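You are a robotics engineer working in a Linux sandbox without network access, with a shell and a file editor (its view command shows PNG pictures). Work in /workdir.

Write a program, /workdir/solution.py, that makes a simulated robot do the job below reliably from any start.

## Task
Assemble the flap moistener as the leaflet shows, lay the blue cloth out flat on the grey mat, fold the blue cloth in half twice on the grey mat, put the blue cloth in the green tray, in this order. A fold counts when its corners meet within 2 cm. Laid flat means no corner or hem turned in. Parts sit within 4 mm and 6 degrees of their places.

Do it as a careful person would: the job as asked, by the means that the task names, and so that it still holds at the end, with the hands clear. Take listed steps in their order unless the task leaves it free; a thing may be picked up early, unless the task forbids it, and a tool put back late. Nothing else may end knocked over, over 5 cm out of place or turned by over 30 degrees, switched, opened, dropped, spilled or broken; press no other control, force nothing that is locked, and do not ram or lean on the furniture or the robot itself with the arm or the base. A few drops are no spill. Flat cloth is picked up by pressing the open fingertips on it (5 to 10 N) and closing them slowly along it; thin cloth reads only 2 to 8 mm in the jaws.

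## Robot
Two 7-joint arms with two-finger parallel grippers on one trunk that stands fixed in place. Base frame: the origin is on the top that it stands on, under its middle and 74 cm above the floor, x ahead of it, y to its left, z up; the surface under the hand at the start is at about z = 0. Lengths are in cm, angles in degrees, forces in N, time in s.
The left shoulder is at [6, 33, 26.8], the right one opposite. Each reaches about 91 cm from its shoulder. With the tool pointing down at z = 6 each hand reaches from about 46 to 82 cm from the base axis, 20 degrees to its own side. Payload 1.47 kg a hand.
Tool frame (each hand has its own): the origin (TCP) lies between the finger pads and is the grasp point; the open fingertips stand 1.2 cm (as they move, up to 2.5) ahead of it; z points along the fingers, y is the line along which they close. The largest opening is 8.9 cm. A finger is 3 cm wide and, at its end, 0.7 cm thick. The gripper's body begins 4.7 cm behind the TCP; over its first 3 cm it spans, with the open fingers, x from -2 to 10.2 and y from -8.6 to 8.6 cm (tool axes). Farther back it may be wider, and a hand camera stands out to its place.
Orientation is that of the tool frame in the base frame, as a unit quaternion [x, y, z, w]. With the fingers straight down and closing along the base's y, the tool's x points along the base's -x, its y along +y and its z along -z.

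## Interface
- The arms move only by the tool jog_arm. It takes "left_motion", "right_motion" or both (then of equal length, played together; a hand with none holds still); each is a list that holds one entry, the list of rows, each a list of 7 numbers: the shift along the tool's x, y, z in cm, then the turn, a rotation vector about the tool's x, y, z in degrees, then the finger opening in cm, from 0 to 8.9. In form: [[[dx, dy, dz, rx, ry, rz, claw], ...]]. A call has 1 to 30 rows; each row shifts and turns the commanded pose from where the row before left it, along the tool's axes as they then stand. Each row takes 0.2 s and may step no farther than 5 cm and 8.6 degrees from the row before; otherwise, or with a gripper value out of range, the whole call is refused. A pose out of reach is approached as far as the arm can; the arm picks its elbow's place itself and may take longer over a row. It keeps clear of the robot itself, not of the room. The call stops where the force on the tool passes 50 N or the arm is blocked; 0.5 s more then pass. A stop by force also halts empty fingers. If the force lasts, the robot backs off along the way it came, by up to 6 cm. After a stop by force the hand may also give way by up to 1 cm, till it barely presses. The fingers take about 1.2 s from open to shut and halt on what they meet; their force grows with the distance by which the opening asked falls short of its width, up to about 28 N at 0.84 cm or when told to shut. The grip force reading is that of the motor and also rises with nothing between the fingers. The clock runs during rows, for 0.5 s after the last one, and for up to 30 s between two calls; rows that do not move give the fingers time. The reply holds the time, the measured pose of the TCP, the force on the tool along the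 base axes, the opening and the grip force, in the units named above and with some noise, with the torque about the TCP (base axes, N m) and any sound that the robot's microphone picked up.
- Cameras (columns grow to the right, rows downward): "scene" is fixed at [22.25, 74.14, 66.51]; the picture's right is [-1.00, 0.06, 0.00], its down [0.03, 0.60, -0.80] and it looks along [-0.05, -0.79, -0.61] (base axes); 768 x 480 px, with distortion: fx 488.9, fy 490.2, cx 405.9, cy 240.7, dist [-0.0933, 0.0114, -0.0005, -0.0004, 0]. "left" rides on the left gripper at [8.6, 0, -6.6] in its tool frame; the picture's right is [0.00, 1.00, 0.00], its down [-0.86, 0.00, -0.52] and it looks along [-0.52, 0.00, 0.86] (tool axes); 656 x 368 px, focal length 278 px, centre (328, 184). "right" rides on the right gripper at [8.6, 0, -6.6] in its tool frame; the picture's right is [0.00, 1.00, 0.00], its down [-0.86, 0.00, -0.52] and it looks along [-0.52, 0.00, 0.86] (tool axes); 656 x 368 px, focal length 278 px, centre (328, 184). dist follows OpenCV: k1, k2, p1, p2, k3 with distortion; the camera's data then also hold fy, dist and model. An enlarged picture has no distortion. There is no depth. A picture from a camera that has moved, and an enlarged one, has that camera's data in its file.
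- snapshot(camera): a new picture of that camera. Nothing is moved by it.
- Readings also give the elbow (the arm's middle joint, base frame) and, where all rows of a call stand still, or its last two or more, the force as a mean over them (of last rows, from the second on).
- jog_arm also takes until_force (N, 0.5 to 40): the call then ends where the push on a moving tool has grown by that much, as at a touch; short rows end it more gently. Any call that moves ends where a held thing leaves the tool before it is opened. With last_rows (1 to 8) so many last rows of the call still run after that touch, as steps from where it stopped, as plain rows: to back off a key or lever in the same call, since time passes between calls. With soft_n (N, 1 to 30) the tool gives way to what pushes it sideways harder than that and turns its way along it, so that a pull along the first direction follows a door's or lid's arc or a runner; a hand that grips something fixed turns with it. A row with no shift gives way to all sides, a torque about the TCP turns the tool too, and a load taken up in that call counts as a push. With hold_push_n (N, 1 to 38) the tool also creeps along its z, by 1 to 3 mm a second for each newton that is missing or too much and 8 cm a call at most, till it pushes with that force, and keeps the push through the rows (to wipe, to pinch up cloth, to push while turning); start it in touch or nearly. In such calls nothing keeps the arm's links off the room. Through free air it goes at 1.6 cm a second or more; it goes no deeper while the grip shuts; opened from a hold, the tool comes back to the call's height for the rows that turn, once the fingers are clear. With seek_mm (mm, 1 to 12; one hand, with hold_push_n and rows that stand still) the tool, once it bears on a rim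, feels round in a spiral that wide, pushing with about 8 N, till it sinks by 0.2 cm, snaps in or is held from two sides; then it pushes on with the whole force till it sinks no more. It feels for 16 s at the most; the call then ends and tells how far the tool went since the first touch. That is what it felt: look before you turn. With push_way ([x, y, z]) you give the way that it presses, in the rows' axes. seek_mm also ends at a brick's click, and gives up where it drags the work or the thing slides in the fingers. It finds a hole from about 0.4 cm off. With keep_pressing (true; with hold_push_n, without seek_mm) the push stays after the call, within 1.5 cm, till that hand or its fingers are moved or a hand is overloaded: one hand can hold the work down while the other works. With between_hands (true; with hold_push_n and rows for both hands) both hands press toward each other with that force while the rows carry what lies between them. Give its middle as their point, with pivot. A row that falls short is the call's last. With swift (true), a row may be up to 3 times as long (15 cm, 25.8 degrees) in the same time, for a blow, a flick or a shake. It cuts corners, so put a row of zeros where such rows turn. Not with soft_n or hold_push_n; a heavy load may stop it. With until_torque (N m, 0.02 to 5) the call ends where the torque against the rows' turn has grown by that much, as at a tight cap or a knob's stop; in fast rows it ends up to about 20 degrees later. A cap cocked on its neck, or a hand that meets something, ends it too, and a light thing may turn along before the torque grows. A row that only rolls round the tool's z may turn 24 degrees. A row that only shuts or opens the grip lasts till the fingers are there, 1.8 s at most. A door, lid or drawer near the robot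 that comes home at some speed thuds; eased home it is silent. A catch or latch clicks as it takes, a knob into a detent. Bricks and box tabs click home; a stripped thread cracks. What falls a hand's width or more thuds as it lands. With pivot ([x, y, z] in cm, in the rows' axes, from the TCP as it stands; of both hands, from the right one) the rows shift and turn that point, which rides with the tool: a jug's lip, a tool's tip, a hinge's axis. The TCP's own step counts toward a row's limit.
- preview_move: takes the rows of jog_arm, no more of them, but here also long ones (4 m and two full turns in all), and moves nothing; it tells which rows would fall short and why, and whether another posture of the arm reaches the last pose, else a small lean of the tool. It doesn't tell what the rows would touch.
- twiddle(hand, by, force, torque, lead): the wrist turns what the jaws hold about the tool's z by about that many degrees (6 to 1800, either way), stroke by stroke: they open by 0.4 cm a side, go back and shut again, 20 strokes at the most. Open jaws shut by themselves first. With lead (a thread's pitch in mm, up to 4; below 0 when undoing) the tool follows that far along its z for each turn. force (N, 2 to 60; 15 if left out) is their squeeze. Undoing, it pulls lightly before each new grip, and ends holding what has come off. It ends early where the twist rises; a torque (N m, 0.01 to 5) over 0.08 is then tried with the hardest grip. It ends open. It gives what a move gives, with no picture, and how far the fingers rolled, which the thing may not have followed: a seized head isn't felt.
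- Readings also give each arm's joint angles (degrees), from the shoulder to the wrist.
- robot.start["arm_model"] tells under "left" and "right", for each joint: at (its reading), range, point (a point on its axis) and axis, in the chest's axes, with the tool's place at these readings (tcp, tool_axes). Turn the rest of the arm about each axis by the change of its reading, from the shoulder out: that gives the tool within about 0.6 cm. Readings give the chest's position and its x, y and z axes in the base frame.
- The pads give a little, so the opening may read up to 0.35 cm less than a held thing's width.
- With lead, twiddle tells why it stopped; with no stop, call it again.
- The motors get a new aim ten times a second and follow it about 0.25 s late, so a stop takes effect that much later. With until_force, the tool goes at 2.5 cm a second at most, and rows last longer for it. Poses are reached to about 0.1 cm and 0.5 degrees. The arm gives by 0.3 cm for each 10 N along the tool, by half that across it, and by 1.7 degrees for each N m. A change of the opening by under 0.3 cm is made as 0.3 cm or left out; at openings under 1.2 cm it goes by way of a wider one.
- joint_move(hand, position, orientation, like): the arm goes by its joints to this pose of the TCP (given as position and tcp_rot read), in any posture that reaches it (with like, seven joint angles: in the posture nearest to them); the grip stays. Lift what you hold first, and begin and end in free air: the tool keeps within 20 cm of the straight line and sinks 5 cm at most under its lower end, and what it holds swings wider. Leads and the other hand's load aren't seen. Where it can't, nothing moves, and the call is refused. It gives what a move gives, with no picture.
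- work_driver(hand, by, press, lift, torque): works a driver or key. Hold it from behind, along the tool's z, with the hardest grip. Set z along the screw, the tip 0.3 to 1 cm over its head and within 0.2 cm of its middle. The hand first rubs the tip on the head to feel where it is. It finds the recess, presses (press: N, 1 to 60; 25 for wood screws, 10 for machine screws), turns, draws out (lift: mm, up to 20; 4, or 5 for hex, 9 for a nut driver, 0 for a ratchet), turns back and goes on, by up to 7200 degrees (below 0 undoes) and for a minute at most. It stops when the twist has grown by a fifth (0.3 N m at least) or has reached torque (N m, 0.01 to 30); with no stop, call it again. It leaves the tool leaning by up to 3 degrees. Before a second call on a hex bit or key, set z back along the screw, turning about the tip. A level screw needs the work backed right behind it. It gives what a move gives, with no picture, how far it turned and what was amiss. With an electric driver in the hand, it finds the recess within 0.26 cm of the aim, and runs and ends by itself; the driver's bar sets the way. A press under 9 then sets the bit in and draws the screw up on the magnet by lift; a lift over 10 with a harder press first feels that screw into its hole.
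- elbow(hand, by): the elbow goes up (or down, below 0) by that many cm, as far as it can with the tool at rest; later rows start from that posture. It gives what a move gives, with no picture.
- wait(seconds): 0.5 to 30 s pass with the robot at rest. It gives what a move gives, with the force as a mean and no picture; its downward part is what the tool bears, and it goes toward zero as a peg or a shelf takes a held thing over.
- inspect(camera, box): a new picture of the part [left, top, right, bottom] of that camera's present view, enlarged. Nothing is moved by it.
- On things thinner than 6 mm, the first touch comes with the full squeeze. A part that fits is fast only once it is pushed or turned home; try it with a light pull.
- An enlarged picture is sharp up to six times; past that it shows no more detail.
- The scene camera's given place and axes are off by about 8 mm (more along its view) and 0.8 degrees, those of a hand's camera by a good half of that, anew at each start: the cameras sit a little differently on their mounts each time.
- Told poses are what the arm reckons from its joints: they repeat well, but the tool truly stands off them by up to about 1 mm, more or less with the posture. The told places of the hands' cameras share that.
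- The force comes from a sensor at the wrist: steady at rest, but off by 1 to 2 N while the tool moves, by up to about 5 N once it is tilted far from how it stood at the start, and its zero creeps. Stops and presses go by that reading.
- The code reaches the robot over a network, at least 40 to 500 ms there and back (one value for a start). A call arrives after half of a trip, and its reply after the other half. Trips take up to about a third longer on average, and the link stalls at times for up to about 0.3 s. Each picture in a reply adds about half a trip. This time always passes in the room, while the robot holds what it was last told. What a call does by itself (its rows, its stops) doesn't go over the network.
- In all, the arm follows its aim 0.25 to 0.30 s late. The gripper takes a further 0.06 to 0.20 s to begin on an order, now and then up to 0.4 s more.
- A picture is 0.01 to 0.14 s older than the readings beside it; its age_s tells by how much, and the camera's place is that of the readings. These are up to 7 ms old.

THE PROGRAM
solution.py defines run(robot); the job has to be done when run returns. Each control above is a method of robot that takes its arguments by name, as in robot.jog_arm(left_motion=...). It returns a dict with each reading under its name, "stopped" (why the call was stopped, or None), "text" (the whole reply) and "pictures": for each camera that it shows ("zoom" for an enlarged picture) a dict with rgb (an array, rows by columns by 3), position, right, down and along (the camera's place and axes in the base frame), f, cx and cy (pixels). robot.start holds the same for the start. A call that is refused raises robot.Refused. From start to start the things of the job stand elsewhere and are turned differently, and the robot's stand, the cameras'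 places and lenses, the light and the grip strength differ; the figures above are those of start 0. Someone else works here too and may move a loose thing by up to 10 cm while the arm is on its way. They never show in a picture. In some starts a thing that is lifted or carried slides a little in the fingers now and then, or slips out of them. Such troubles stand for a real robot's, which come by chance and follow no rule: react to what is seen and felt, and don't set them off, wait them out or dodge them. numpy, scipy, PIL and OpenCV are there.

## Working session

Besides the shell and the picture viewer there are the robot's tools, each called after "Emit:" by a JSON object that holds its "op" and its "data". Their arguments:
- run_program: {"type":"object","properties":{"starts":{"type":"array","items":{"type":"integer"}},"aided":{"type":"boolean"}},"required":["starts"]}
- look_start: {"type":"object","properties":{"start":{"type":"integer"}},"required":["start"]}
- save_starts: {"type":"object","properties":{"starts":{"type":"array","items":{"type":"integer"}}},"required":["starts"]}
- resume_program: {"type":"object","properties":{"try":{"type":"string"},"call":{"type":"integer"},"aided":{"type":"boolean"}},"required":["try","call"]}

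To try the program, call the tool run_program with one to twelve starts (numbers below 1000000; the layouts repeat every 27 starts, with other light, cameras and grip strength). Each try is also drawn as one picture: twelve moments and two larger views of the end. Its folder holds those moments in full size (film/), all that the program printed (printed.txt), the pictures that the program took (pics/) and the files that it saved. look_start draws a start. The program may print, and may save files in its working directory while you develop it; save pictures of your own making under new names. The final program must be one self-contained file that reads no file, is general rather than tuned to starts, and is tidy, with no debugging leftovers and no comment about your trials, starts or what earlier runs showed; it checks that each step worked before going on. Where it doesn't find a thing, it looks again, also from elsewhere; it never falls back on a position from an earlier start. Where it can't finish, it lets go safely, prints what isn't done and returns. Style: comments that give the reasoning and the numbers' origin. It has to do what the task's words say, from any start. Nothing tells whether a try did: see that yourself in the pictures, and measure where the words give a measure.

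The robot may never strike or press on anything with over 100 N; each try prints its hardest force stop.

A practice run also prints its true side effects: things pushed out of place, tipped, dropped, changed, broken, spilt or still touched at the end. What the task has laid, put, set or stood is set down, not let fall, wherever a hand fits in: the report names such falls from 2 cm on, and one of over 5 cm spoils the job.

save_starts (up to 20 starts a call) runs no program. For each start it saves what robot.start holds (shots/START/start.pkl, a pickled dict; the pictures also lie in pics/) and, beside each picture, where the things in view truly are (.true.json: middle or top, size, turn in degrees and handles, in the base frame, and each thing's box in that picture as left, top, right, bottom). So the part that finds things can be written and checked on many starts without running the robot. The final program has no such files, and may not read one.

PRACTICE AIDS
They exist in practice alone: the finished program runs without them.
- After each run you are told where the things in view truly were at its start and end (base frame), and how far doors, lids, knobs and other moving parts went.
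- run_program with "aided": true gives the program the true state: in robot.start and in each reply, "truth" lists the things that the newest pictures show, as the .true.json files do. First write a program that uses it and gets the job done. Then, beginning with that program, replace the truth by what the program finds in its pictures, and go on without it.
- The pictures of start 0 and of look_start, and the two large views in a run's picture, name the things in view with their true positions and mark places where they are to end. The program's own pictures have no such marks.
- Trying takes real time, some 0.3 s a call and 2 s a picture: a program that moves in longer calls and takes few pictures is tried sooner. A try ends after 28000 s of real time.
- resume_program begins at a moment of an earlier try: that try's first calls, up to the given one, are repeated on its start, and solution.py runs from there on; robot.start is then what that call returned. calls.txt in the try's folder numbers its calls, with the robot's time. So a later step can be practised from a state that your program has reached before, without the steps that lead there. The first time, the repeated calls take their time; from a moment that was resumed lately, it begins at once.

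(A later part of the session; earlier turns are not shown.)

```bash
cd /workdir; cat src/k_fold.py src/m_run.py src/g_pair.py
```

```text
# ---------------------------------------------------------------------------------------------
# Folding the cloth
# ---------------------------------------------------------------------------------------------

# The more layers a pinch is to take, the more cloth it needs to get the undermost off the mat.
PAIR_PINCH = (5.8, 3.9)          # two corners that lie on each other
CREASE_PINCH = (4.2, 2.8)        # along a crease
CARRY_PINCH = (3.5, 2.5)         # across a crease
BEYOND = [0.4, 0.1]
AMPLE = 1.3                      # a plan with this score needs no bettering


def size_after(ways):
    """The cloth's extent after these folds: along the first one's direction, and across it."""
    return CLOTH_SIDE / np.array([1 + (len(ways) > 0), 1 + (len(ways) > 1)])


def turned(vectors, angle):
    return [way(heading(vector) + angle) for vector in vectors]


class Folder(Spreader):
    """Folds the flat cloth twice and puts it in the tray.

    For the first fold both hands lift it by its middle line and lay it down again, so that
    the halves hang level by themselves. For the second they take one end over to the other.
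    `ways` are the directions of the folds made so far; the four corners end in the direction of
    their sum.
    """

    # A held corner's way over to the opposite one, as shares of the length, of the height that a
    # taut cloth would allow and of the tilt. Staying under that height spares the lower half.
    ARC = ((0.11, 0.4, 0), (0.22, 0.68, 0.15), (0.48, 0.92, 0.4), (0.72, 0.75, 0.7),
           (0.92, 0.3, 0.95), (1, 0, 1))
    # Tilted outward by 35 degrees at the end, the jaws lay the pinched tip down pointing the
    # right way. Where there is no room for that, they tilt less or askew: (cost, outward, aside).
    TILTS = sorted(((35 - tilt) / 35 + abs(aside) / 80, tilt, aside)
                   for tilt in (35, 23, 12, 0) for aside in (0, 14, -14, 28, -28))

    def __init__(self, rig, mat, centre):
        super().__init__(rig, mat, centre)
        self.half_beds = []
        self.begin([])

    def begin(self, ways):
        """Note that the cloth has these folds now, and that nothing has been done to it since."""
        self.ways, self.strokes, self.slides, self.cut = ways, 0, 0, 0.0
        self.was_on_mat = self.carried = False

    # ---- plans ----

    def plan_halving(self, quad, floor):
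        """(score, poses, grips, how to lay) for lifting the flat cloth by a middle line.

        If it lies a little askew, the lines that halve the angles of its diagonals serve best.
        """
        middle, options = quad.mean(axis=0), []
        for k in range(4):
            along = unit(unit(quad[k] - middle) + unit(quad[k - 1] - middle))
            hems = [((a + b) / 2 - middle) @ along for a, b in (quad[[k, k - 1]], quad[[k - 2, k - 3]])]
            options.append((0, Ridge(middle + along * (hems[0] - 2), left_of(along)),
                            Ridge(middle + along * (hems[1] + 2), left_of(along))))
        span = min(dist(left.xy, right.xy) for _, left, right in options)
        return self.best_lift(HALF, self.half_beds, options, round(span, 1), floor)

    def grip_at(self, quad, index, out, crease):
        """The grip on a corner of the halved cloth, which is to be folded toward `out`."""
        corner, middle = quad[index], quad.mean(axis=0)
        edges = [unit(quad[k % 4] - corner) for k in (index + 1, index - 1)]
        if (corner - middle) @ crease < 0:
            return Grip(corner, unit(sum(edges)), PAIR_PINCH, 1.8, beyond=BEYOND[0])
        # At the crease the jaws close along it. The hands are 11 cm apart: this one leans away.
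        along, across = sorted(edges, key=lambda edge: -abs(edge @ out))
        return Grip(corner + across * 1.8, along, CREASE_PINCH, 2, crease * 18, BEYOND[1])

    def arc(self, grip, goal, side, tilt):
        """The spots of a hand that lays one corner on another, lets go and backs off."""
        out, low = -goal.inward, 2.0
        end = goal.xy + out * grip.beyond
        lean = grip.lean + tilt @ np.array([out, left_of(out)])
        swing, radius = wrap(heading(out) - heading(grip.inward)), dist(grip.xy, end) / 2
        spots = [Spot(grip.xy + (end - grip.xy) * share, low + height * (radius - low),
                      side + swing * share, 0, grip.lean + (lean - grip.lean) * part, share == 1)
                 for share, height, part in self.ARC]
        back = from_rotvec(at(left_of(lean), 0)) @ UP * 3
        return [*grip.spots(side), *spots, Spot(end, low - 0.4, side + swing, 1.5, lean, True),
                Spot(end + back[:2], low + back[2], side + swing, 1.5, lean, True),
                Spot(end + back[:2], 9, side + swing, 1.5, lean / 2)]

    def arcs(self, arm, grip, goal, floor):
        """(cost, spots) of the best few arcs on which this hand could take that corner over."""
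        found = []
        for side in grip.sides:
            if self.planner.plan([{arm: grip.spots(side)[1]}], floor)[1]:
                arcs = ((cost, self.arc(grip, goal, side, tilt)) for cost, *tilt in self.TILTS)
                found += itertools.islice((
                    (cost, spots) for cost, spots in arcs
                    if self.planner.plan([{arm: spot} for spot in spots[7:10]], floor + cost)[1]), 5)
        return found

    def plan_fold(self, quad, crease, floor):
        """(score, poses, grips, direction) of the best second fold."""
        best = (floor, None, None, None)
        for out in [out for out in normals_of(quad) if abs(out @ crease) < 0.5]:
            order, grips = np.argsort(quad @ out), [self.grip_at(quad, k, out, crease) for k in range(4)]
            goals = {held: next(k for k in order[2:] if (k - held) % 2) for held in order[:2]}
            folded = np.array([(corner + quad[goals.get(k, k)]) / 2 for k, corner in enumerate(quad)])
            astray = 6 * self.off_mat(folded)
            for held in (order[:2], order[1::-1]) if best[0] + astray < AMPLE else ():
                choices = []
                for arm, k in zip(self.arms, held):
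                    choices.append(self.arcs(arm, grips[k], grips[goals[k]], best[0] + astray)
                                   if all(choices) else [])
                for (a, left), (b, right) in sorted(itertools.product(*choices),
                                                    key=lambda pair: pair[0][0] + pair[1][0]):
                    cost = astray + max(a, b) + min(a, b) / 2
                    spots = [dict(zip(self.arms, both)) for both in zip(left, right)]
                    if self.planner.plan(spots[7:8], best[0] + cost + 0.05)[1] is None:
                        continue
                    score, poses = self.planner.plan(spots, best[0] + cost + 0.05)
                    if poses is not None and self.planner.passable(poses):
                        best = (score - cost, poses, dict(zip(self.arms, (grips[k] for k in held))), out)
        return best

    def plan_carry(self, quad, ways, floor):
        """(score, poses, grips, direction) for one hand to take the cloth to the tray.

        Held by the middle of the second crease, all four layers hang alike and cannot shift. They
        are drawn in over the tray's rim, so that the corners trail and do not stub on its floor.
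        """
        best, tray = (floor, None, None, None), self.rig.obstacles["tray"]
        crease = quad[np.argsort(quad @ ways[1])[:2]].mean(axis=0)
        grip = Grip(crease - 0.3 * ways[0], ways[1], CARRY_PINCH, 1)
        hang, ahead = CLOTH_SIDE / 2 - grip.depth, CLOTH_SIDE / 4 - grip.depth
        rim = ahead + tray.half[0]
        for arm, side in itertools.product(self.arms, grip.sides):
            lifting = [*grip.spots(side), Spot(grip.xy + grip.inward, 5, side),
                       Spot(grip.xy + grip.inward * hang * 0.6, hang + 4, side)]
            most, lift = self.planner.plan([{arm: spot} for spot in lifting], best[0] + 0.05)
            for onward in map(way, heading(tray.axes[:, 0]) + np.arange(0, 360, 90)) if lift else ():
                end = tray.centre[:2] + onward * ahead
                swing = wrap(heading(onward) - heading(-grip.inward))
                laying = [Spot(end - onward * back, z, side + swing) for back, z in (
                    (rim + 5, hang + 7), (rim + 4, hang + 1), (rim - 2, hang - 1), (hang - 2.4, 7),
                    (5.3, 4.5), (2.3, 3.5), (0, 1.0))]
                edge = np.array([at(end - onward * (rim + 4) + left_of(onward) * s, 2) for s in (-7, 0, 7)])
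                score, lay = self.planner.plan([{arm: spot} for spot in laying], best[0] + 0.05)
                score = min(score, most) - abs(swing) / 400 + min(self.rig.free(edge) - 1, 0) / 2
                if lay is not None and score > best[0]:
                    best = (score, lift + lay, {arm: grip}, onward)
        return best

    def plan_next(self, quad, ways, floor):
        if len(ways) == 2:
            return self.plan_carry(quad, ways, floor)
        return self.plan_fold(quad, -ways[0], floor) if ways else self.plan_halving(quad, floor)

    def off_mat(self, quad):
        """The share of a rectangle that does not lie on the mat."""
        local = (cover_of(quad, 24) - self.mat[:2]) @ turn(UP, self.mat[2])[:2, :2]
        return float(np.mean((np.abs(local) > np.divide(MAT_SIZE, 2)).any(axis=1)))

    def places(self, ways, now):
        """(cost, corners, ways) of the places on and round the mat that have room for the cloth.

        The flat cloth cannot be turned by much, so it has to keep in line with the mat.
        """
        options = []
        for u, v, angle in itertools.product(range(-20, 21, 2), range(-12, 21, 2),
                                             range(0, 360, 45) if ways else (-15, 0, 15)):
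            middle, toward = self.on_mat(u, v), self.mat[2] + angle
            place = rectangle_at(middle, way(toward), *size_after(ways))
            swing, room = wrap(toward - heading(ways[0])) if ways else 0, self.room_for(place)
            if room > -0.3:
                options.append((3 * self.off_mat(place) + dist(middle, now) / 100 + max(1.5 - room, 0) / 3
                                + (abs(swing) / 300 if ways else abs(angle) / 50),
                                place, turned(ways, swing)))
        return sorted(options, key=lambda option: option[0])

    def site(self, ways, now, floor=-6.0):
        """(corners, ways) at the place that best suits the next step; None if none beats `floor`.

        Where the robot stands close to the mat, the part that is to be lifted may have to
        overhang it.
        """
        best = (floor, None)
        for cost, place, new_ways in self.places(ways, now):
            least = max(best[0] + cost + 0.15, -2.5)
            if least > AMPLE or cost > 2.2:
                break
            score, poses = self.plan_next(place, new_ways, least)[:2]
            if poses is not None:
                best = (score - cost, (place, new_ways))
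        return best[1]

    def lay_out_plans(self):
        """Choose where the halved cloth is to be laid, and from that where the flat one is."""
        site = self.site([way(0)], self.mat[:2])
        goal, ways = (site[0].mean(axis=0), site[1]) if site else (self.mat[:2], [way(self.mat[2])])
        self.half_beds = sorted((
            (4 * self.off_mat(place) + 0.3 * (self.overhang(place) > -1) + dist(place.mean(axis=0), goal) / 40
             + abs(wrap(heading(new[0]) - heading(ways[0]), 180)) / 300, place.mean(axis=0), heading(-new[0]))
            for _, place, new in self.places(ways, goal)), key=lambda bed: bed[0])[:150]
        site = self.site([], self.mat[:2])
        self.home = site[0].mean(axis=0) if site else self.mat[:2]

    # ---- moves ----

    def halve(self, outline, poses, grips, how):
        """Both hands lift the flat cloth by its middle line and lay it down with that ahead."""
        self.pinch(grips, poses, outline)
        self.begin([])
        self.lead(poses[2:4], 2.0)
        self.lay(poses[4:], how[1])
        self.begin([-way(how[1][2])])

    def mirrored(self, poses, grips, out):
        """The stations over the arc, shifted so that what was pinched off its planned place
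        lands mirrored in the fold."""
        misses = {arm: arm.tips()[:2] - grip.xy for arm, grip in grips.items()}
        return [{arm: (p + at(misses[arm] - 2 * share * (misses[arm] @ out) * out, 0), r, claw)
                 for arm, (p, r, claw) in pose.items()}
                for pose, share in zip(poses[2:], [share for share, _, _ in self.ARC] + [1] * 3)]

    def left_behind(self, arm, grip):
        """Whether a layer still lies where this hand has just lifted a corner from."""
        view = self.masked(self.rig.look(arm))
        pixels = view.project(np.array([at(grip.xy - grip.inward * s, 0.15) for s in (1, 1.5, 2)]))
        return np.sum((view.sample(navy(view), pixels[None])[0] > CLOTH_BLUE) & view.shows(pixels)) > 1

    def fold(self, outline, poses, grips, out):
        """Both hands take one end of the halved cloth and lay it on the other."""
        rig, quad = self.rig, outline.quad()
        self.pinch(grips, poses, outline)
        pair = max(grips, key=lambda arm: grips[arm].depth)
        for wider in (0.5, 1.0, None):
            lying = {arm: (arm.aim_p + 0.5 * UP, arm.aim_r, 0) for arm in grips}
            arc = self.mirrored(poses, grips, out)
            self.lead(arc[:1], 2.0)
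            if not self.left_behind(pair, grips[pair]):
                break
            self.lead([lying], 2.0)
            if wider is None:
                raise Trouble("the lower corner does not come up")
            self.gather(pair, grips[pair], poses[1][pair], [wider])
        self.begin([*self.ways, out])
        self.centre = quad.mean(axis=0) + out * np.ptp(quad @ out) / 4
        self.lead(arc[1:-3], 2.0)
        # The jaws open only a little, and slowly, so that they do not flick the corners.
        rig.jog({arm: rig.line((arm.aim_p, arm.aim_r, 0), pose, count=4) + [pose] * 2
                 for arm, pose in arc[-3].items()})
        for arm in self.arms:
            arm.busy = False
        rig.move_both(arc[-2:-1], 1.0)
        rig.move_both(arc[-1:])

    def carry(self, outline, poses, grips, onward):
        """One hand takes the folded cloth and draws it down into the tray."""
        arm, ways = next(iter(grips)), self.ways
        self.pinch(grips, poses[:4], outline)
        self.begin([])
        self.lead(poses[2:4], 2.0)
        hanging = np.array([(x, 0, z, 2.0) for x in (-6, 0, 6) for z in (6, 13)])
        self.rig.travel(arm, *poses[4][arm], load=[hanging])
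        self.centre = self.rig.obstacles["tray"].centre[:2]
        self.lead(poses[5:], 1.5)
        self.release([arm])
        self.begin(turned(ways, heading(onward) - heading(-ways[1])))
        self.was_on_mat = self.carried = True

    def bring(self, outline, place, ways):
        """Slide the cloth to this place; the first time, to the nearest one wholly on the mat."""
        if not self.was_on_mat:
            place, ways = next((option[1:] for option in self.places(ways, place.mean(axis=0))
                                if self.overhang(option[1]) < -0.7), (place, ways))
        swing = (wrap(heading(ways[0]) - heading(self.ways[0])) if ways else
                 wrap(heading(normals_of(place)[0]) - heading(normals_of(outline.quad())[0]), 90))
        self.slides += 1
        self.slide(outline, place.mean(axis=0), swing)
        self.ways = ways

    # ---- checks ----

    def misfit(self, outline):
        """By how much the outline's worst side differs from that of the cloth as it should lie."""
        quad = outline.quad()
        first = self.ways[0] if self.ways else normals_of(quad)[0]
        edges = np.roll(quad, -1, axis=0) - quad
        wanted = [size_after(self.ways)[int(abs(unit(edge) @ first) < 0.7)] for edge in edges]
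        return float(np.abs(sides_of(quad) - wanted).max())

    def neaten(self, outline):
        """Smooth the corners that may be curled; False once there is no more to be done."""
        if not self.ways:
            # A flat corner shows up to 0.6 short, and one with an old crease in it a little more.
            # The strokes go on while they help.
            cut, before = -min(map(outline.depth, outline.quad())), self.cut
            helps = self.strokes < 2 or (self.strokes < 5 and (cut < before - 0.25 or cut < 1.45))
            self.cut, worked = cut, helps and self.smooth(outline, min(0.8 + 0.15 * self.strokes, 1.2))
        else:
            # A curl in an upper layer does not show in the outline, so the pinched pair is stroked.
            corner = max(outline.quad(), key=lambda corner: corner @ sum(self.ways))
            worked = (len(self.ways) == 2 and not self.strokes
                      and self.stroke(corner, unit(outline.centre - corner), 7.5))
        self.strokes += worked
        return worked

    def step(self):
        """Look at the cloth and do the one thing that it needs next; True once it is in the tray."""
        folds = len(self.ways)
        outline = self.look((34, 29.9, 22)[folds], (0.2, 0.4, 0.7)[folds] + 0.4 * self.carried)
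        quad, share = outline.quad(), outline.area / size_after(self.ways).prod()
        self.ways = [max(normals_of(quad), key=lambda normal: normal @ old) for old in self.ways]
        misfit, cut = self.misfit(outline), -min(map(outline.depth, quad))
        if share > 0.88 and misfit < 1.8 and self.neaten(outline):
            return False
        if share < 0.93 or misfit > (1.5, LIMIT, LIMIT)[folds] or cut > (1.2, 2.5, 2.5)[folds]:
            loose = sum(self.ways, np.zeros(2))
            self.begin([])
            self.open_out(outline, loose)
            return False
        if folds == 2:
            tray = find_tray(self.rig, [])
            self.planner.refresh()
            if self.carried and tray.inside(quad).min() > 1.0:
                return True
        self.was_on_mat |= self.overhang(quad) < (0.3 if self.slides < 2 else 1.5)
        score, *plan = self.plan_next(quad, self.ways, -2.5)
        # A slide has to be worth its while, and more so each time.
        enough = score - 3 * self.off_mat(quad) + 0.4 * (1 + self.slides) ** 2
        better = None if self.carried else self.site(
            self.ways, outline.centre, enough if self.was_on_mat and plan[0] else -6.0)
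        if better is not None:
            self.bring(outline, *better)
        elif plan[0] is None:
            raise Trouble("the hands have no room for the cloth's next step")
        else:
            (self.halve, self.fold, self.carry)[folds](outline, *plan)
        return False

    def put_away(self):
        self.planner.refresh()
        self.lay_out_plans()
        for _ in range(ROUNDS):
            try:
                if self.step():
                    return
            except Trouble as trouble:
                print(f"cloth: {trouble}; looking again")
                self.put_down()
        raise Trouble("the cloth is not folded in the tray")


ROUNDS = 50
LIMIT = 1.1



# ---------------------------------------------------------------------------------------------
# The job
# ---------------------------------------------------------------------------------------------

def find_heap(rig, mat, views):
    """The box round the crumpled cloth, as the survey shows it or else as closer views do."""
    for bearing in range(0, 360, 90):
        heap = patch(views, navy, 0.9, 3.3, 70)
        if heap is not None:
            return heap
        views = views + [rig.look_down(Box(mat[:2] + 15 * way(bearing), 0, 20, 20, 0).corners()[::2], 50)]
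    raise Trouble("the cloth is not to be seen")


def hands_clear(rig):
    """Set down whatever is still held, and lift both hands well off the things."""
    for arm in rig.arms.values():
        if arm.busy:
            with contextlib.suppress(Trouble):
                rig.move(arm, at(arm.aim_p, min(arm.aim_p[2], 3)), step=0.5, until_force=4)
            rig.jog({arm: [(arm.aim_p, arm.aim_r, min(arm.opening + 2, FULL_OPEN))]})
        arm.busy = False
        rig.withdraw(arm, 15.0)


def run(robot):
    rig = Rig(robot)
    undone = ["assemble the flap moistener", "lay the cloth flat, fold it and put it in the tray"]
    try:
        mat, views = survey(rig)
        find_tray(rig, views)
        assembly = Assembly(rig, mat, views)
        rig.obstacles["cloth"] = find_heap(rig, mat, views)
        assembly.build()
        undone.pop(0)
        Folder(rig, mat, rig.obstacles.pop("cloth").centre).put_away()
        undone.pop(0)
    except (Trouble, robot.Refused) as trouble:
        print(f"Giving up: {trouble}.")
    hands_clear(rig)
    print("Not done: " + "; ".join(undone) + "." if undone else "Done.")
# ---------------------------------------------------------------------------------------------
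# Fitting the arms to ways of the fingertips
# ---------------------------------------------------------------------------------------------

LEANS = [(0, 0), *itertools.product((14, 28), range(0, 360, 45))]      # (size, heading)
LEAST_ROOM = 0.3         # no pose with less clearance is used
NO_WAY = (-99.0, None)


def tip_pose(tip, side, opening, lean=(0.0, 0.0)):
    """(position, axes, opening) with the fingertips at `tip` and the wrist leaning by `lean`.

    The height is that of their lowest edge: a pad is 3 cm wide and 0.7 cm thick.
    """
    r = from_rotvec([-lean[1], lean[0], 0.0]) @ hand_down(side)
    rise = 1.5 * abs(r[2, 0]) + (opening / 2 + 0.7) * abs(r[2, 1])
    return np.asarray(tip, float) + UP * rise - r[:, 2] * tip_lead(opening), r, opening


class Spot:
    """Where a hand's fingertips are to be, with the heading of its camera and its opening."""

    def __init__(self, xy, z, side, opening=0.0, lean=(0.0, 0.0), stiff=False):
        self.tip, self.side, self.opening, self.lean = at(xy, z), side, opening, lean
        self.stiff = stiff

    def key(self):
        return tuple(round(10 * float(v)) for v in (*self.tip, self.side % 360, self.opening, *self.lean))

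    def leans(self):
        """(cost, size, heading) of the further leans that it allows.

        Leaning does most harm where the cloth is taken up or laid down. On the top, both
        fingertips have to touch, so there the hand may only rock along the pads.
        """
        rocks = [(rock, self.side) for rock in (0, 10, -10, 20, -20)]
        dear = np.interp(self.tip[2], (0, 2.5, 8), (15, 20, 50))
        return ((abs(size) / dear, size, toward) for size, toward in (
            LEANS[:1] if self.stiff else LEANS if self.tip[2] > 0 else rocks))

    def pose(self, lean):
        """A pad that leans touches the top with its edge, so that edge goes to the place."""
        shift = at(unit(lean), 0) * -0.8 * (self.tip[2] <= 0)
        return tip_pose(self.tip + shift, self.side, self.opening, lean + self.lean)


class Planner:
    """Fits one or two arms to a row of stations {arm: Spot}, leaning the hands only if need be."""

    def __init__(self, rig):
        self.rig, self.known, self.state = rig, {}, 0.0

    def refresh(self):
        """Forget what is known if the tray has been moved or an arm has halted since."""
        state = np.r_[self.rig.obstacles["tray"].centre, [len(a.halts) for a in self.rig.arms.values()]]
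        if np.abs(state - self.state).max() > 0.8:
            self.known, self.state = {}, state

    def option(self, arm, spot, lean):
        """(clearance, pose, posture) of one arm, were the other out of its way."""
        rig, pose = self.rig, spot.pose(lean)
        q = arm.posture(pose[0], pose[1])
        room = rig.clearance(arm, q, spot.opening, (), rig.trunks[rig.other(arm)])
        return (room, pose, q) if room > LEAST_ROOM else None

    def fit(self, arm, spot, floor, other=None):
        """(score, pose, posture) of the least leaning option that has room."""
        best, known = (-99.0, None, None), self.known.setdefault((arm.name, spot.key()), {})
        for cost, size, toward in spot.leans():
            if max(best[0], floor) >= 2.0 - cost:
                break
            if (size, toward) not in known:
                known[size, toward] = self.option(arm, spot, size * way(toward))
            if known[size, toward] is None:
                continue
            room, pose, q = known[size, toward]
            score = 2.0 - cost - max(abs(q[6]) - 125, 0) / 30
            if other is not None and score > max(best[0], floor):
                room = min(room, gap(self.rig.bulk(arm, q, spot.opening), other) - 1.0)
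            if room > LEAST_ROOM and score + min(room - 2.0, 0) > best[0]:
                best = (score + min(room - 2.0, 0), pose, q)
        return best

    def plan(self, stations, floor=-1.0):
        """(score, poses): the least clearance, less a little for leaning; NO_WAY under `floor`."""
        def bulk(arm):
            return self.rig.bulk(arm, fits[arm][2], station[arm].opening)

        least, poses, before = 2.0, [], {}
        for station in stations:
            fits = {arm: self.fit(arm, spot, floor) for arm, spot in station.items()}
            if min(fit[0] for fit in fits.values()) < floor:
                return NO_WAY
            if len(fits) == 2 and gap(*map(bulk, fits)) < 3:
                for arm in list(fits) * 2:
                    fits[arm] = max(self.fit(arm, station[arm], floor, bulk(self.rig.other(arm))),
                                    (-98.0, *fits[arm][1:]), key=lambda fit: fit[0])
            least = min(least, *(fit[0] for fit in fits.values()))
            # The wrist cannot roll through its stop between two stations.
            if least < floor or any(abs(fits[arm][2][6] - before[arm][2][6]) > 130 for arm in before):
                return NO_WAY
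            before = fits
            poses.append({arm: fit[1] for arm, fit in fits.items()})
        return least, poses

    def passable(self, poses):
        """Whether the arms keep clear on the straight ways between these stations too."""
        rig = self.rig
        for start, end in zip(poses, poses[1:]):
            count = max(len(rig.line(start[arm], end[arm])) for arm in start) // 2 + 1
            ways = {arm: rig.line(start[arm], end[arm], count=count)[:-1] for arm in start}
            for index in range(count - 1):
                qs = {arm: arm.posture(*ways[arm][index][:2]) for arm in start}
                if any(q is None for q in qs.values()):
                    return False
                for arm, q in qs.items():
                    other = rig.other(arm)
                    spheres = rig.bulk(other, qs[other], 0) if other in qs else rig.trunks[other]
                    if rig.clearance(arm, q, ways[arm][index][2], (), spheres) < 0:
                        return False
        return True

    def one_hand(self, ways, floor=-1.5):
        """(arm, poses, index) for the best of these (cost, spots) with either hand, or None."""
        best = (floor, None)
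        for index, (cost, spots) in enumerate(ways):
            for arm in self.rig.arms.values():
                score, poses = self.plan([{arm: spot} for spot in spots], best[0] + cost)
                if poses is not None and score - cost > best[0] and self.passable(poses):
                    best = (score - cost, (arm, poses, index))
        return best[1]

    def clear_for(self, arm, poses):
        """Swing the other arm out of this one's way through these stations."""
        rig = self.rig
        rig.make_way(rig.other(arm), np.vstack(
            [rig.bulk(arm, arm.posture(*pose[arm][:2])) for pose in poses]))

    def approach(self, poses):
        """Bring the hands to the first of these stations, and an idle arm out of their way."""
        rig, hovers = self.rig, poses[0]
        for order in itertools.permutations(hovers):
            try:
                if len(order) == 1:
                    self.clear_for(order[0], poses)
                for arm in order:
                    rig.travel(arm, *hovers[arm])
                    arm.busy = True
                return
            except Trouble as trouble:
                last = trouble
                for arm in hovers:
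                    arm.busy = False
        for arm, hover in hovers.items():
            arm.halts.append(hover[:2])
        raise last
```

```bash
cd /workdir; cat src/j_cloth.py
```

```text
# ---------------------------------------------------------------------------------------------
# Handling the cloth
# ---------------------------------------------------------------------------------------------

CLOTH_HOVER = 9.0        # clear of the crumpled cloth, which stands up to 6.5 high
HOLDING = 0.05           # the jaws read 0.00 when empty, about 0.1 on one layer
FIRM = 0.14              # and 0.16 or more on a tuft, which holds much better
LAYER = 0.16             # a layer's thickness under a fingertip, from the wrist's torque
# A pinch is the jaws' opening, and how far inside the cloth's edge the inner finger stands.
CORNER_PINCH = (3.0, 3.3)
WIDEST = 8.0             # jaws that are pressed down wide open cannot open further to shed the cloth


class Grip:
    """A place to pinch. The inner finger stays there while the outer one gathers the cloth.

    With both fingers on the cloth (`layers` is 0), or with pads that rock, only the uppermost
    layer comes up. To get them all, the outer finger has to scrape along the top beside them.
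    """

    CREEP = 1.0      # a second try opens wider, and goes this much farther in for each cm of that

    def __init__(self, edge, inward, pinch, layers=0, lean=(0.0, 0.0), beyond=0.0):
        (self.opening, self.depth), self.beyond = pinch, beyond
        self.inward, self.xy, self.lean = inward, edge + inward * self.depth, np.array(lean)
        self.sides, self.layers = (heading(inward) + 90, heading(inward) - 90), layers

    @classmethod
    def on(cls, corner):
        """A pinch creases the cloth for good, so it takes no more of a corner than it must."""
        return cls(corner.xy + corner.inward * max(corner.cut - 1.0, 0), corner.inward, CORNER_PINCH)

    def hold(self):
        """Where the fingertips are once they have shut."""
        return self.xy

    def dip(self, opening):
        """The outward lean that has one fingertip (0.7 thick) on the layers and one on the top."""
        return min(np.degrees(self.layers * LAYER / (opening + 0.7)), 10.0)

    def spots(self, side):
        """Over the place, and down on it."""
        xy = self.xy - self.inward * self.opening / 2
        return (Spot(xy, CLOTH_HOVER, side, self.opening, self.lean),
                Spot(xy - unit(self.lean) * 0.8, 0, side, self.opening,
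                     self.lean - self.inward * self.dip(self.opening), self.layers > 0))

    def closing(self, p, r, opening):
        """The poses, 3 to a centimetre, in which the jaws shut about the inner fingertip."""
        def to_inner(gap):
            return np.array([0, np.sign(r[:2, 1] @ self.inward) * (gap + 0.7) / 2, tip_lead(opening)])

        path, inner = [], p + r @ to_inner(opening)
        for gap in (opening, *np.linspace(opening, 0, int(3 * opening)), 0):
            leaning = turn(at(left_of(self.inward), 0), self.dip(self.opening) - self.dip(gap)) @ r
            path.append((inner - leaning @ to_inner(gap), leaning, gap))
        return path


class Ridge(Grip):
    """A pinch astride a line: both fingers move in, so that the line comes up as its crest."""

    CREEP = 0.0

    def __init__(self, xy, across):
        super().__init__(xy, across, (4.0, 2.0))

    def hold(self):
        return self.xy - self.inward * self.depth

    def closing(self, p, r, opening):
        return [(p + r[:, 2] * (tip_lead(opening) - tip_lead(gap)), r, gap)
                for gap in (opening, *np.linspace(opening, 0, int(3 * opening)), 0)]


class ClothHands:
    """What the hands can do with the cloth: see it, pinch it, lead it and let it go."""

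    def __init__(self, rig, mat, centre):
        self.rig, self.mat, self.centre = rig, mat, np.array(centre[:2])
        self.arms, self.planner = list(rig.arms.values()), Planner(rig)
        self.doubted = False                   # whether the last pinch was called off
        self.searches = itertools.cycle([mat[:2] + 22 * way(angle) for angle in (270, 0, 135)])

    def masked(self, view):
        """The view less the moistener's well, which is as blue as the cloth."""
        well = self.rig.obstacles["well"]
        view.hide(well.centre + (well.corners() - well.centre) * 1.3)
        return view

    def look(self, size=30.0, level=0.2):
        """The cloth's outline, from as many views as it takes to see all round it."""
        views, outline, distance = [], None, 46.0
        for _ in range(4):
            area = Box(self.centre, self.mat[2], size, size, 0).corners()[::2]
            try:
                views.insert(0, self.masked(self.rig.look_down(
                    area, distance, size < 30 and not views, views[0].pose()[0] if views else None)))
            except Trouble:
                distance = 52.0 if distance < 50 else 38.0
                continue
            outline, whole = trace_cloth(views, self.centre, 36, level)
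            if outline is None:
                outline, distance = trace_cloth(views, (28, 0), 72, level)[0], 56.0
            if outline is not None:
                shift, self.centre = dist(outline.centre, self.centre), outline.centre
                if whole and shift < distance / 4:
                    break
        if outline is None:
            if views:
                self.centre = next(self.searches)
            raise Trouble("the cloth is not to be seen")
        return outline

    def touch(self, arm, p):
        self.rig.move(arm, p - 0.8 * UP, step=0.3, until_force=3)

    def still_there(self, arm, outline):
        """Whether the cloth near this hand lies as it was seen: someone may have moved it."""
        view, near = self.masked(self.rig.look(arm)), outline.loop[::3]
        out = -left_of(np.roll(near, -2, axis=0) - np.roll(near, 2, axis=0))
        out *= 1.6 / np.linalg.norm(out, axis=1, keepdims=True)
        inside = (near - out)[np.linalg.norm(near - arm.p[:2], axis=1) < 9]
        outside = (near + out)[np.linalg.norm(near - arm.p[:2], axis=1) < 6]
        right = []
        for points, blue in ((inside, True), (outside, False)):
            pixels = view.project(np.c_[points, np.full(len(points), 0.2)])
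            # Seen from so low, the cloth shines and is only half as blue.
            seen = view.sample(navy(view), pixels[None])[0] > CLOTH_BLUE / 2
            right.append((seen == blue)[view.shows(pixels)])
        return all(len(r) < 6 or np.mean(r) > least for r, least in zip(right, (0.4, 0.3)))

    def pinch(self, grips, poses, outline):
        """Go to the first two stations, press the open fingertips on the cloth and close them."""
        rig, downs = self.rig, poses[1]
        self.planner.approach(poses)
        rig.move_both([{arm: (p + 2.5 * UP, r, claw) for arm, (p, r, claw) in downs.items()}])
        for arm in downs:
            self.touch(arm, downs[arm][0])
        # If the outline was just seen anew after such a doubt, the better view has the say.
        self.doubted = not self.doubted and not self.still_there(arm, outline)
        if self.doubted:
            raise Trouble("the cloth has been moved")
        for arm in sorted(downs, key=lambda arm: grips[arm].depth):
            self.gather(arm, grips[arm], downs[arm], (0.0, 0.6, 1.2))

    def gather(self, arm, grip, down, widenings):
        """Shut the jaws along the cloth; again from a wider opening as long as the hold is weak."""
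        p, r, opening = down
        for wider in widenings:
            if wider:
                creep = at(grip.inward, 0) * grip.CREEP * wider
                self.rig.move(arm, p + 1.2 * UP, r, opening + wider)
                self.rig.move(arm, arm.aim_p + creep)
                self.touch(arm, p + creep)
            self.rig.jog({arm: grip.closing(arm.aim_p, arm.aim_r, arm.claw)}, hold_push_n=8)
            if arm.opening > FIRM:
                break
        if arm.opening < HOLDING:
            raise Trouble(f"the {arm.name} hand does not catch the cloth")

    def lead(self, poses, step=3.0):
        """Take the holding hands through these stations."""
        stopped = self.rig.move_both(poses, step)
        if stopped or any(arm.opening < HOLDING for arm in poses[0]):
            raise Trouble(stopped or "the cloth slipped out of the fingers")

    def release(self, arms, away=None):
        """Open these hands and lift them off the cloth, on to the station `away` if one is given."""
        rig = self.rig
        if any(arm.claw < 3 for arm in arms):
            rig.jog({arm: [(arm.aim_p, arm.aim_r, max(arm.claw, 3.0))] for arm in arms})
        for arm in arms:
            arm.busy = False
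        claws = {arm: min(arm.claw + 0.8, FULL_OPEN) for arm in arms}
        stations = [{arm: (arm.aim_p - 4 * arm.aim_r[:, 2], arm.aim_r, claws[arm]) for arm in arms}]
        if away is not None:
            stations.append({arm: (*away[arm][:2], claws[arm]) for arm in arms})
        with contextlib.suppress(Trouble):
            rig.move_both(stations, 4.0)
        for arm in arms:
            rig.withdraw(arm, 6.0)

    def stroke(self, corner, inward, depth, rest=18):
        """One fingertip holds the cloth `depth` inside a corner. The other brushes out over the
        corner and rests on its tip, as a crease yields only slowly. False if no hand gets there."""
        place, narrow, wide = corner + inward * depth, 1.3, min(depth - 1.1, WIDEST)
        found = self.planner.one_hand([
            (0, [Spot(place - inward * gap / 2, z, side, gap)
                 for gap, z in ((narrow, 7), (narrow, 0), (wide, 0), (wide, 7))])
            for side in (heading(inward) + 90, heading(inward) - 90)])
        if found is None:
            return False
        arm, poses, _ = found
        self.planner.approach(poses)
        # A lean of 3 degrees puts the push on the inner finger, one of -1 on the outer.
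        count, level = int(2 * (wide - narrow)), poses[1][arm][1]
        gaps = [narrow, *np.linspace(narrow, wide, count), *[wide] * rest]
        leans = [3, *np.linspace(3, 1.5, count), *[-1] * rest]
        path = []
        for gap, lean in zip(gaps, leans):
            r = turn(at(left_of(inward), 0), lean) @ level
            inner = (0, np.sign(r[:2, 1] @ inward) * gap / 2, tip_lead(gap))
            path.append((at(place, 0) - r @ inner, r, gap))
        self.rig.move(arm, path[0][0] + 2.5 * UP, path[0][1])
        self.touch(arm, path[0][0])
        offset = arm.aim_p - path[0][0]
        self.rig.jog({arm: [(p + offset, r, gap) for p, r, gap in path]}, hold_push_n=4)
        self.release([arm], poses[-1])
        return True

    def cure(self, outline, corner):
        """Stroke a corner of the flat cloth whose tip is missing; False if no hand gets there."""
        cut = -outline.depth(corner)
        edge = outline.loop[np.linalg.norm(outline.loop - corner, axis=1).argmin()]
        # A flap's tip lies mirrored in its crease, and the stroke has to begin beyond it.
        inward = unit(unit(outline.centre - corner) + unit(edge - corner) * np.clip(cut - 1.5, 0, 2))
        return self.stroke(corner, inward, max(2 * cut + 2.5, 6.5))

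    def slide(self, outline, goal, swing):
        """Slide the cloth's middle to `goal`, and turn it, with the open fingertips pressed on it.

        They press near the edge that leads, so as to draw the cloth rather than push it, and so
        far to the side that the pull itself turns it (0.38 sides is a square's mean radius).
        For a large turn they press in the middle, which only a folded cloth stands.
        """
        middle = outline.quad().mean(axis=0)
        onward, ways, spin = unit(goal - middle), [], abs(swing) > 25
        aside = np.clip(-0.38 ** 2 * outline.area * np.radians(swing) / (dist(goal, middle) + 1), -8, 8)
        leads = [onward * ahead + left_of(onward) * aside for ahead in np.arange(18, 0, -0.5)]
        lead = next((lead for lead in leads if not spin and min(
            outline.depth(middle + lead + left_of(onward) * s) for s in (-5, 5)) > 2), np.zeros(2))
        for share, side in itertools.product((1, 0.7, 0.4, 0), range(0, 360, 90)):
            ways.append((1 - share + side % 180 / 200, [
                Spot(middle + (goal - middle) * s + way(heading(lead) + swing * s) * np.hypot(*lead) * share,
                     z, heading(onward) + side + swing * s, WIDEST)
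                for s, z in ((0, 7), (0, 0), (0.5, 0), (1, 0), (1, 7))]))
        found = self.planner.one_hand(ways, -2.0)
        if found is None:
            raise Trouble("no hand can slide the cloth")
        arm, poses, _ = found
        self.planner.approach(poses)
        p, r, _ = poses[1][arm]
        self.rig.move(arm, p + 2.5 * UP, r)
        self.touch(arm, p)
        path, offset = [(arm.aim_p, arm.aim_r, WIDEST)], arm.aim_p - p
        for end, end_r, _ in (pose[arm] for pose in poses[2:4]):
            count = int(max(dist(end + offset, path[-1][0]), abs(swing) / 9)) + 1
            path += self.rig.line(path[-1], (end + offset, end_r, WIDEST), count=count)
        self.rig.jog({arm: path}, hold_push_n=4)
        self.centre = goal
        self.release([arm], poses[-1])


class Drape:
    """A shape in which two hands lay the cloth down, drawing it after them.

    They hold it `held_in` behind its leading edge, and end `low` over the top with the jaws
    turned by `twist`.
    """

    def __init__(self, width, depth, held_in, twist=0.0, low=0.6):
        self.width, self.depth, self.held_in, self.twist, self.low = width, depth, held_in, twist, low
        self.hang = depth - held_in


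SQUARE = Drape(CLOTH_SIDE, CLOTH_SIDE, CORNER_PINCH[1] / np.sqrt(2), twist=45.0)
TRIANGLE = Drape(38.0, 23.0, 1.0)
HALF = Drape(CLOTH_SIDE, CLOTH_SIDE / 2, 1.0, low=1.0)


class Spreader(ClothHands):
    """Lays the cloth out.

    Hung from one point, its lowest point is a corner. Trailed so over the mat, it shows two
    opposite corners; drawn taut by those, it lies down as a triangle whose short sides are hems;
    drawn taut by a hem, it lies down flat.
    """

    def __init__(self, rig, mat, centre):
        super().__init__(rig, mat, centre)
        self.home = mat[:2]                    # the cloth is spread near here
        self.head = None                       # where it was let go, if it was last trailed
        self.widest, self.stuck, self.trails = 0.0, 0, 0

    def ease(self, xy):
        """0 where a hand can come straight down; below that, by how many cm it is hemmed in."""
        point = at(xy, 1)[None]
        return min(0, dist(xy, (0, 0)) - 17, *(dist(xy, arm.base) - 22 for arm in self.arms),
                   *(thing.distance(point)[0] - 7 for thing in self.rig.obstacles.values()))

    def on_mat(self, along, across):
        """The point this far from the mat's middle along it, and across it toward the wall."""
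        back = self.rig.obstacles["wall"].normal
        return self.mat[:2] + along * left_of(back) + across * back

    def room_for(self, quad):
        """How far a cloth that covered this rectangle would be from everything else."""
        cover = cover_of(quad, 11)
        return self.rig.free(np.c_[cover, np.full(len(cover), 0.5)])

    def beds(self, drape):
        """Places to lay the square or the triangle, best first: (cost, middle, travel heading).

        The hands' next work will be at its corners, so those have to be easy to get at.
        """
        beds = []
        for u, v, toward in itertools.product(range(-18, 19, 3), range(-9, 28, 3),
                                              range(0, 360, 90 if drape is SQUARE else 45)):
            middle, toward = self.on_mat(u, v), self.mat[2] + toward
            room = self.room_for(rectangle_at(middle, way(toward), drape.depth, drape.width))
            if room > 0:
                corners = rectangle_at(middle, way(toward), drape.depth - 4, drape.width - 4)
                if drape is TRIANGLE:
                    corners[[0, 3]] = corners[[0, 3]].mean(axis=0)
                beds.append((dist(middle, self.home) / 20 + max(3 - room, 0) / 2
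                             - sum(map(self.ease, corners)) / 3, middle, toward))
        return sorted(beds, key=lambda bed: bed[0])[:80]

    def abreast(self, middle, across, span, z, cameras, twist=0.0):
        """A station of both hands; `across` is the heading from the right one to the left one.

        With a twist of 45 the jaws close along the diagonals of a cloth that lies to the left
        of that heading.
        """
        return {arm: Spot(middle + sign * way(across) * span / 2, z, across + camera + sign * twist)
                for arm, sign, camera in zip(self.arms, (1, -1), cameras)}

    def laying(self, drape, bed, across, cameras, run_up, span):
        """Stations from hanging to lying. The way follows the curve in which the cloth trails
        over the mat, so that it is drawn a little all the while and its corners straighten.
        They touch down at a shallow angle: a steep one turns them under."""
        hang, toward = drape.hang, way(bed[2])
        end = bed[1] + toward * (drape.depth / 2 - drape.held_in)
        twist = drape.twist * np.sign(way(across + 90) @ -toward)
        return [self.abreast(end - toward * back, across, span - 0.4 * share, z, cameras, twist * share)
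                for back, z, share in (
                    (hang + run_up, hang + 4, 0), (hang + run_up - 1, hang + 0.5, 0),
                    (hang - 3, hang - 4, 0), (0.45 * hang, 0.55 * hang, 0.2), (3, 4.5, 0.8),
                    (0, drape.low, 1))]

    def lifting(self, holds, hanging, cameras):
        """Stations from holds {arm: (point, side)} to the station where the cloth hangs."""
        (left, _), (right, _) = (holds[arm] for arm in self.arms)
        high = [hanging[arm].tip for arm in self.arms]
        across, middle = heading(left - right), (left + right)[:2] / 2
        swing, goal = wrap(heading(high[0] - high[1]) - across), (high[0] + high[1])[:2] / 2
        span = min(dist(left, right) - 1.0, dist(*high))
        first = self.abreast(middle, across, span, max(left[2], 12), cameras)
        return [{arm: Spot(spot.tip, spot.tip[2], spot.side + wrap(holds[arm][1] - spot.side) / 2)
                 for arm, spot in first.items()},
                self.abreast((middle + goal) / 2, across + swing / 2, span, max(left[2], 26), cameras),
                self.abreast(goal, across + swing, span, high[0][2], cameras)]

    def best_bed(self, drape, beds, holds, span, inside=0, before=(), floor=-9.0):
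        """(score, poses, how to lay) for hands that hold the cloth at these places.

        `inside` is above 0 if the cloth had better lie to the left of the way from the right hand
        to the left one, and its size is what the other side costs.
        """
        best, plan = (floor, None, None), self.planner.plan
        start = heading(holds[self.arms[0]][0] - holds[self.arms[1]][0])
        choices = [[c for c in (0, 180) if abs(wrap(holds[arm][1] - start - c)) < 100]
                   for arm in self.arms]
        options = []
        for bed, sense, run_up in itertools.product(beds, (90, -90), (8, 4)):
            swing = abs(wrap(bed[2] + sense - start))
            cost = bed[0] + swing / 300 + (8 - run_up) / 10 + abs(inside) * (inside * sense < 0)
            if swing < 125:
                options.append((cost, bed, bed[2] + sense, run_up))
        for cost, bed, across, run_up in sorted(options, key=lambda option: option[0]):
            for cameras in itertools.product(*choices):
                if 2.0 - cost < best[0] + 0.2:
                    return best
                lay = self.laying(drape, bed, across, cameras, run_up, span)
                below = np.linspace(*(at(spot.tip, 3) for spot in lay[0].values()), 9)
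                if self.rig.free(below) < 1.5 or plan(lay[::-1], best[0] + cost + 0.1)[1] is None:
                    continue
                score, poses = plan([*before, *self.lifting(holds, lay[0], cameras), *lay],
                                    best[0] + cost + 0.1)
                if poses is not None and self.planner.passable(poses):
                    best = (score - cost, poses, (drape, bed, across, cameras, run_up))
        return best

    def best_lift(self, drape, beds, options, span, floor):
        """(score, poses, grips, how to lay) for the best of these (inside, left grip, right grip)."""
        best = (floor, None, None, None)
        for inside, *both in options:
            grips = dict(zip(self.arms, both))
            for sides in itertools.product(*(grip.sides for grip in both)):
                down = [dict(zip(self.arms, spots)) for spots in zip(*map(Grip.spots, both, sides))]
                if self.planner.plan(down, max(best[0], -1.0))[1] is not None:
                    holds = {arm: (at(grips[arm].hold(), 0), side) for arm, side in zip(self.arms, sides)}
                    score, poses, how = self.best_bed(drape, beds, holds, span, inside, down, best[0])
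                    if poses is not None:
                        best = (score, poses, grips, how)
        return best

    def stretch(self, across):
        """Draw the hands apart until the cloth is taut; returns the span that it then has."""
        left, right = self.arms
        slack = (right.force - left.force)[:2] @ way(across) / 2
        for _ in range(4):
            count = int((39 - dist(left.tips(), right.tips())) / 0.8)
            self.rig.jog({arm: [(arm.aim_p + at(way(across), 0) * sign * 0.4 * (k + 1), arm.aim_r, 0)
                                for k in range(max(count, 1))]
                          for arm, sign in ((left, 1), (right, -1))}, until_force=2.5)
            pull = (right.force - left.force)[:2] @ way(across) / 2 - slack
            if min(left.opening, right.opening) < HOLDING:
                break
            if pull > 0.6:
                # The cloth gives by about 0.8 cm for each newton.
                return dist(left.tips(), right.tips()) - 0.8 * min(pull, 2.0) + 0.2
        raise Trouble("the cloth does not come taut")

    def spread(self, outline, first, last, drape, turn_over=False):
        """Take two corners, draw them taut and lay the cloth from them; False if the hands cannot."""
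        keep, ends = -3.0 if turn_over else 0.5 * (drape is SQUARE), (Grip.on(first), Grip.on(last))
        _, poses, grips, how = self.best_lift(
            drape, self.beds(drape), [(keep, *ends[::-1]), (-keep, *ends)], drape.width - 4.2, -9.0)
        if poses is None:
            return False
        self.pinch(grips, poses, outline)
        self.lead(poses[2:5], 4.0)
        span = self.stretch(how[2])
        poses = self.planner.plan(self.laying(*how, span), -3.0)[1]
        # The span tells whether the two corners are neighbours or opposite ones.
        held = SQUARE if span < CLOTH_SIDE else TRIANGLE
        if poses is None or held is not drape or not self.planner.passable(poses):
            holds = {arm: (arm.tips(), side_of(arm.r)) for arm in self.arms}
            _, poses, how = self.best_bed(held, self.beds(held), holds, span)
            if poses is None:
                raise Trouble("the hands have no room to lay the cloth")
        self.lay(poses, how[1])
        return True

    def lay(self, poses, bed):
        self.lead(poses, 2.0)
        self.centre = bed[1]
        self.release(self.arms, poses[-3])

    def trailing(self, arm, tip, side, before=()):
        """(score, poses) for lifting the cloth from there and trailing it, 40 cm long, on the top.

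        It is to lie crosswise before the robot, with one end handy for each arm.
        """
        lines, best = [], (-9.0, None)
        for u, v, slant, sense in itertools.product((-8, -4, 0, 4, 8), range(-12, 25, 6),
                                                    (-40, -20, 0, 20, 40), (90, -90)):
            middle, onward = self.on_mat(u, v), way(sense + slant)
            start, end = middle - onward * 21, middle + onward * 19
            if self.rig.free(np.linspace(at(start, 1), at(end, 1), 9)) > 6:
                lines.append((abs(v) / 25 + abs(u) / 50 + abs(slant) / 80 + dist(tip[:2], start) / 100
                              - (self.ease(start + 3 * onward) + self.ease(end)) / 3, start, onward))
        for cost, start, onward in sorted(lines, key=lambda line: line[0])[:60]:
            for swing in (0, 60, -60):
                if 2.0 - cost - abs(swing) / 200 < best[0] + 0.2:
                    continue
                spots = [*before, Spot(tip, max(tip[2], 14), side),
                         Spot((tip[:2] + start) / 2, max(tip[2], 30), side + swing / 2),
                         *(Spot(start + onward * s, z, side + swing)
                           for s, z in ((0, 39), (14, 28), (28, 14), (38, 4), (40, 1)))]
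                score, poses = self.planner.plan([{arm: spot} for spot in spots], best[0] + cost)
                if poses is not None and self.planner.passable(poses):
                    best = max(best, (score - cost - abs(swing) / 200, poses), key=lambda b: b[0])
        return best

    def lay_trail(self, arm, poses):
        self.lead(poses, 3.5)
        self.head = arm.tips()[:2]
        self.centre = (self.head + poses[-5][arm][0][:2]) / 2
        self.release([arm], poses[-3])

    def trail(self, outline, skip, loose):
        """Take the likeliest of the cloth's own corners, but for the first few, and trail it."""
        def promise(corner):
            if self.head is not None:
                return dist(corner.xy, self.head)
            return (min(*corner.legs, 7) / 7 - corner.oddness()
                    + dist(corner.xy, outline.centre) / 8 + corner.xy @ loose)

        corners = sorted(outline.corners, key=promise, reverse=True)
        for corner in corners[skip:] + corners[:skip]:
            grip = Grip.on(corner)
            _, poses, arm = max(((*self.trailing(arm, at(grip.xy, 0), side, grip.spots(side)), arm)
                                 for arm in self.arms for side in grip.sides
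                                 if self.planner.plan([{arm: s} for s in grip.spots(side)])[1]),
                                key=lambda option: option[0], default=(0, None, None))
            if poses is not None:
                self.pinch({arm: grip}, poses, outline)
                return self.lay_trail(arm, poses[2:])
        raise Trouble("no hand can take the cloth where it lies")

    def put_down(self):
        """After trouble: let go of the cloth, first trailing it on the top if it hangs."""
        self.planner.refresh()
        busy = [arm for arm in self.arms if arm.busy]
        high = [arm for arm in busy if arm.opening > HOLDING and arm.claw == 0 and arm.tips()[2] > 6]
        if len(busy) > len(high[:1]):
            self.release([arm for arm in busy if arm not in high[:1]])
        for arm in high[:1]:
            with contextlib.suppress(Trouble):
                poses = self.trailing(arm, arm.tips(), side_of(arm.r))[1]
                if poses is not None:
                    self.planner.clear_for(arm, poses)
                    self.lay_trail(arm, poses)
            if arm.busy:
                with contextlib.suppress(Trouble):
                    self.rig.move(arm, at(arm.aim_p, 4), step=2, until_force=5)
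                self.release([arm])
        self.rig.regroup()

    def overhang(self, points):
        """How far these points stand out over the mat's edges."""
        local = (np.asarray(points) - self.mat[:2]) @ turn(UP, self.mat[2])[:2, :2]
        return float((np.abs(local) - np.divide(MAT_SIZE, 2)).max())

    def smooth(self, outline, least):
        """Work at the corners of which more than `least` is missing; False if nothing was done.

        Where the hands cannot get at one, the cloth is slid to a place where they can.
        """
        flawed = [corner for corner in outline.quad() if -outline.depth(corner) > least]
        missed = [corner for corner in flawed if not self.cure(outline, corner)]
        if not flawed or len(missed) < len(flawed):
            return bool(flawed)
        shifts = [bed[1] - outline.centre for bed in self.beds(SQUARE) if dist(bed[1], outline.centre) > 4]
        if shifts:
            self.slide(outline, outline.centre + min(shifts, key=lambda shift: np.hypot(*shift) / 8 - sum(
                self.ease(corner + shift) for corner in missed)), 0)
        return bool(shifts)

    def open_out(self, outline, loose):
        """One step toward lying flat: spread the cloth by two corners, or else trail it by one.

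        If it is known to be folded, `loose` points to where its own corners lie.
        """
        share, ends = outline.area / CLOTH_SIDE ** 2, outline.ends()
        length, self.stuck = dist(ends[0].xy, ends[1].xy), self.stuck + 1
        if share > min(self.widest + 0.05, 0.8):
            self.widest, self.stuck = share, 0
        if self.head is not None and length > 31:
            pairs = [(*ends, TRIANGLE)]
        elif share > 0.9:
            # A tip that no stroke brings out is tucked under. Held, and with the cloth turned
            # over, it comes to lie on top.
            hems = sorted(outline.hems()[:4], key=lambda hem: -max(hem[1].cut, hem[2].cut))
            pairs = [(a, b, SQUARE) for _, a, b in hems]
        elif self.head is None and share > 0.33 and self.stuck < 3:
            pairs = [(a, b, SQUARE) for doubt, a, b in outline.hems()[:4]
                     if doubt < 1 + share and (a.xy + b.xy - 2 * outline.centre) @ loose >= 0]
        else:
            pairs = []
        if any(self.spread(outline, *pair, share > 0.9) for pair in pairs):
            self.head, self.trails = None, 0
        else:
            # A folded cloth can be trailed to and fro by its creases for ever: break that round.
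            self.widest, self.stuck, self.trails = 0.0, 0, self.trails + 1
            self.trail(outline, int(self.trails % 3 == 0 and length < 31), loose)
```

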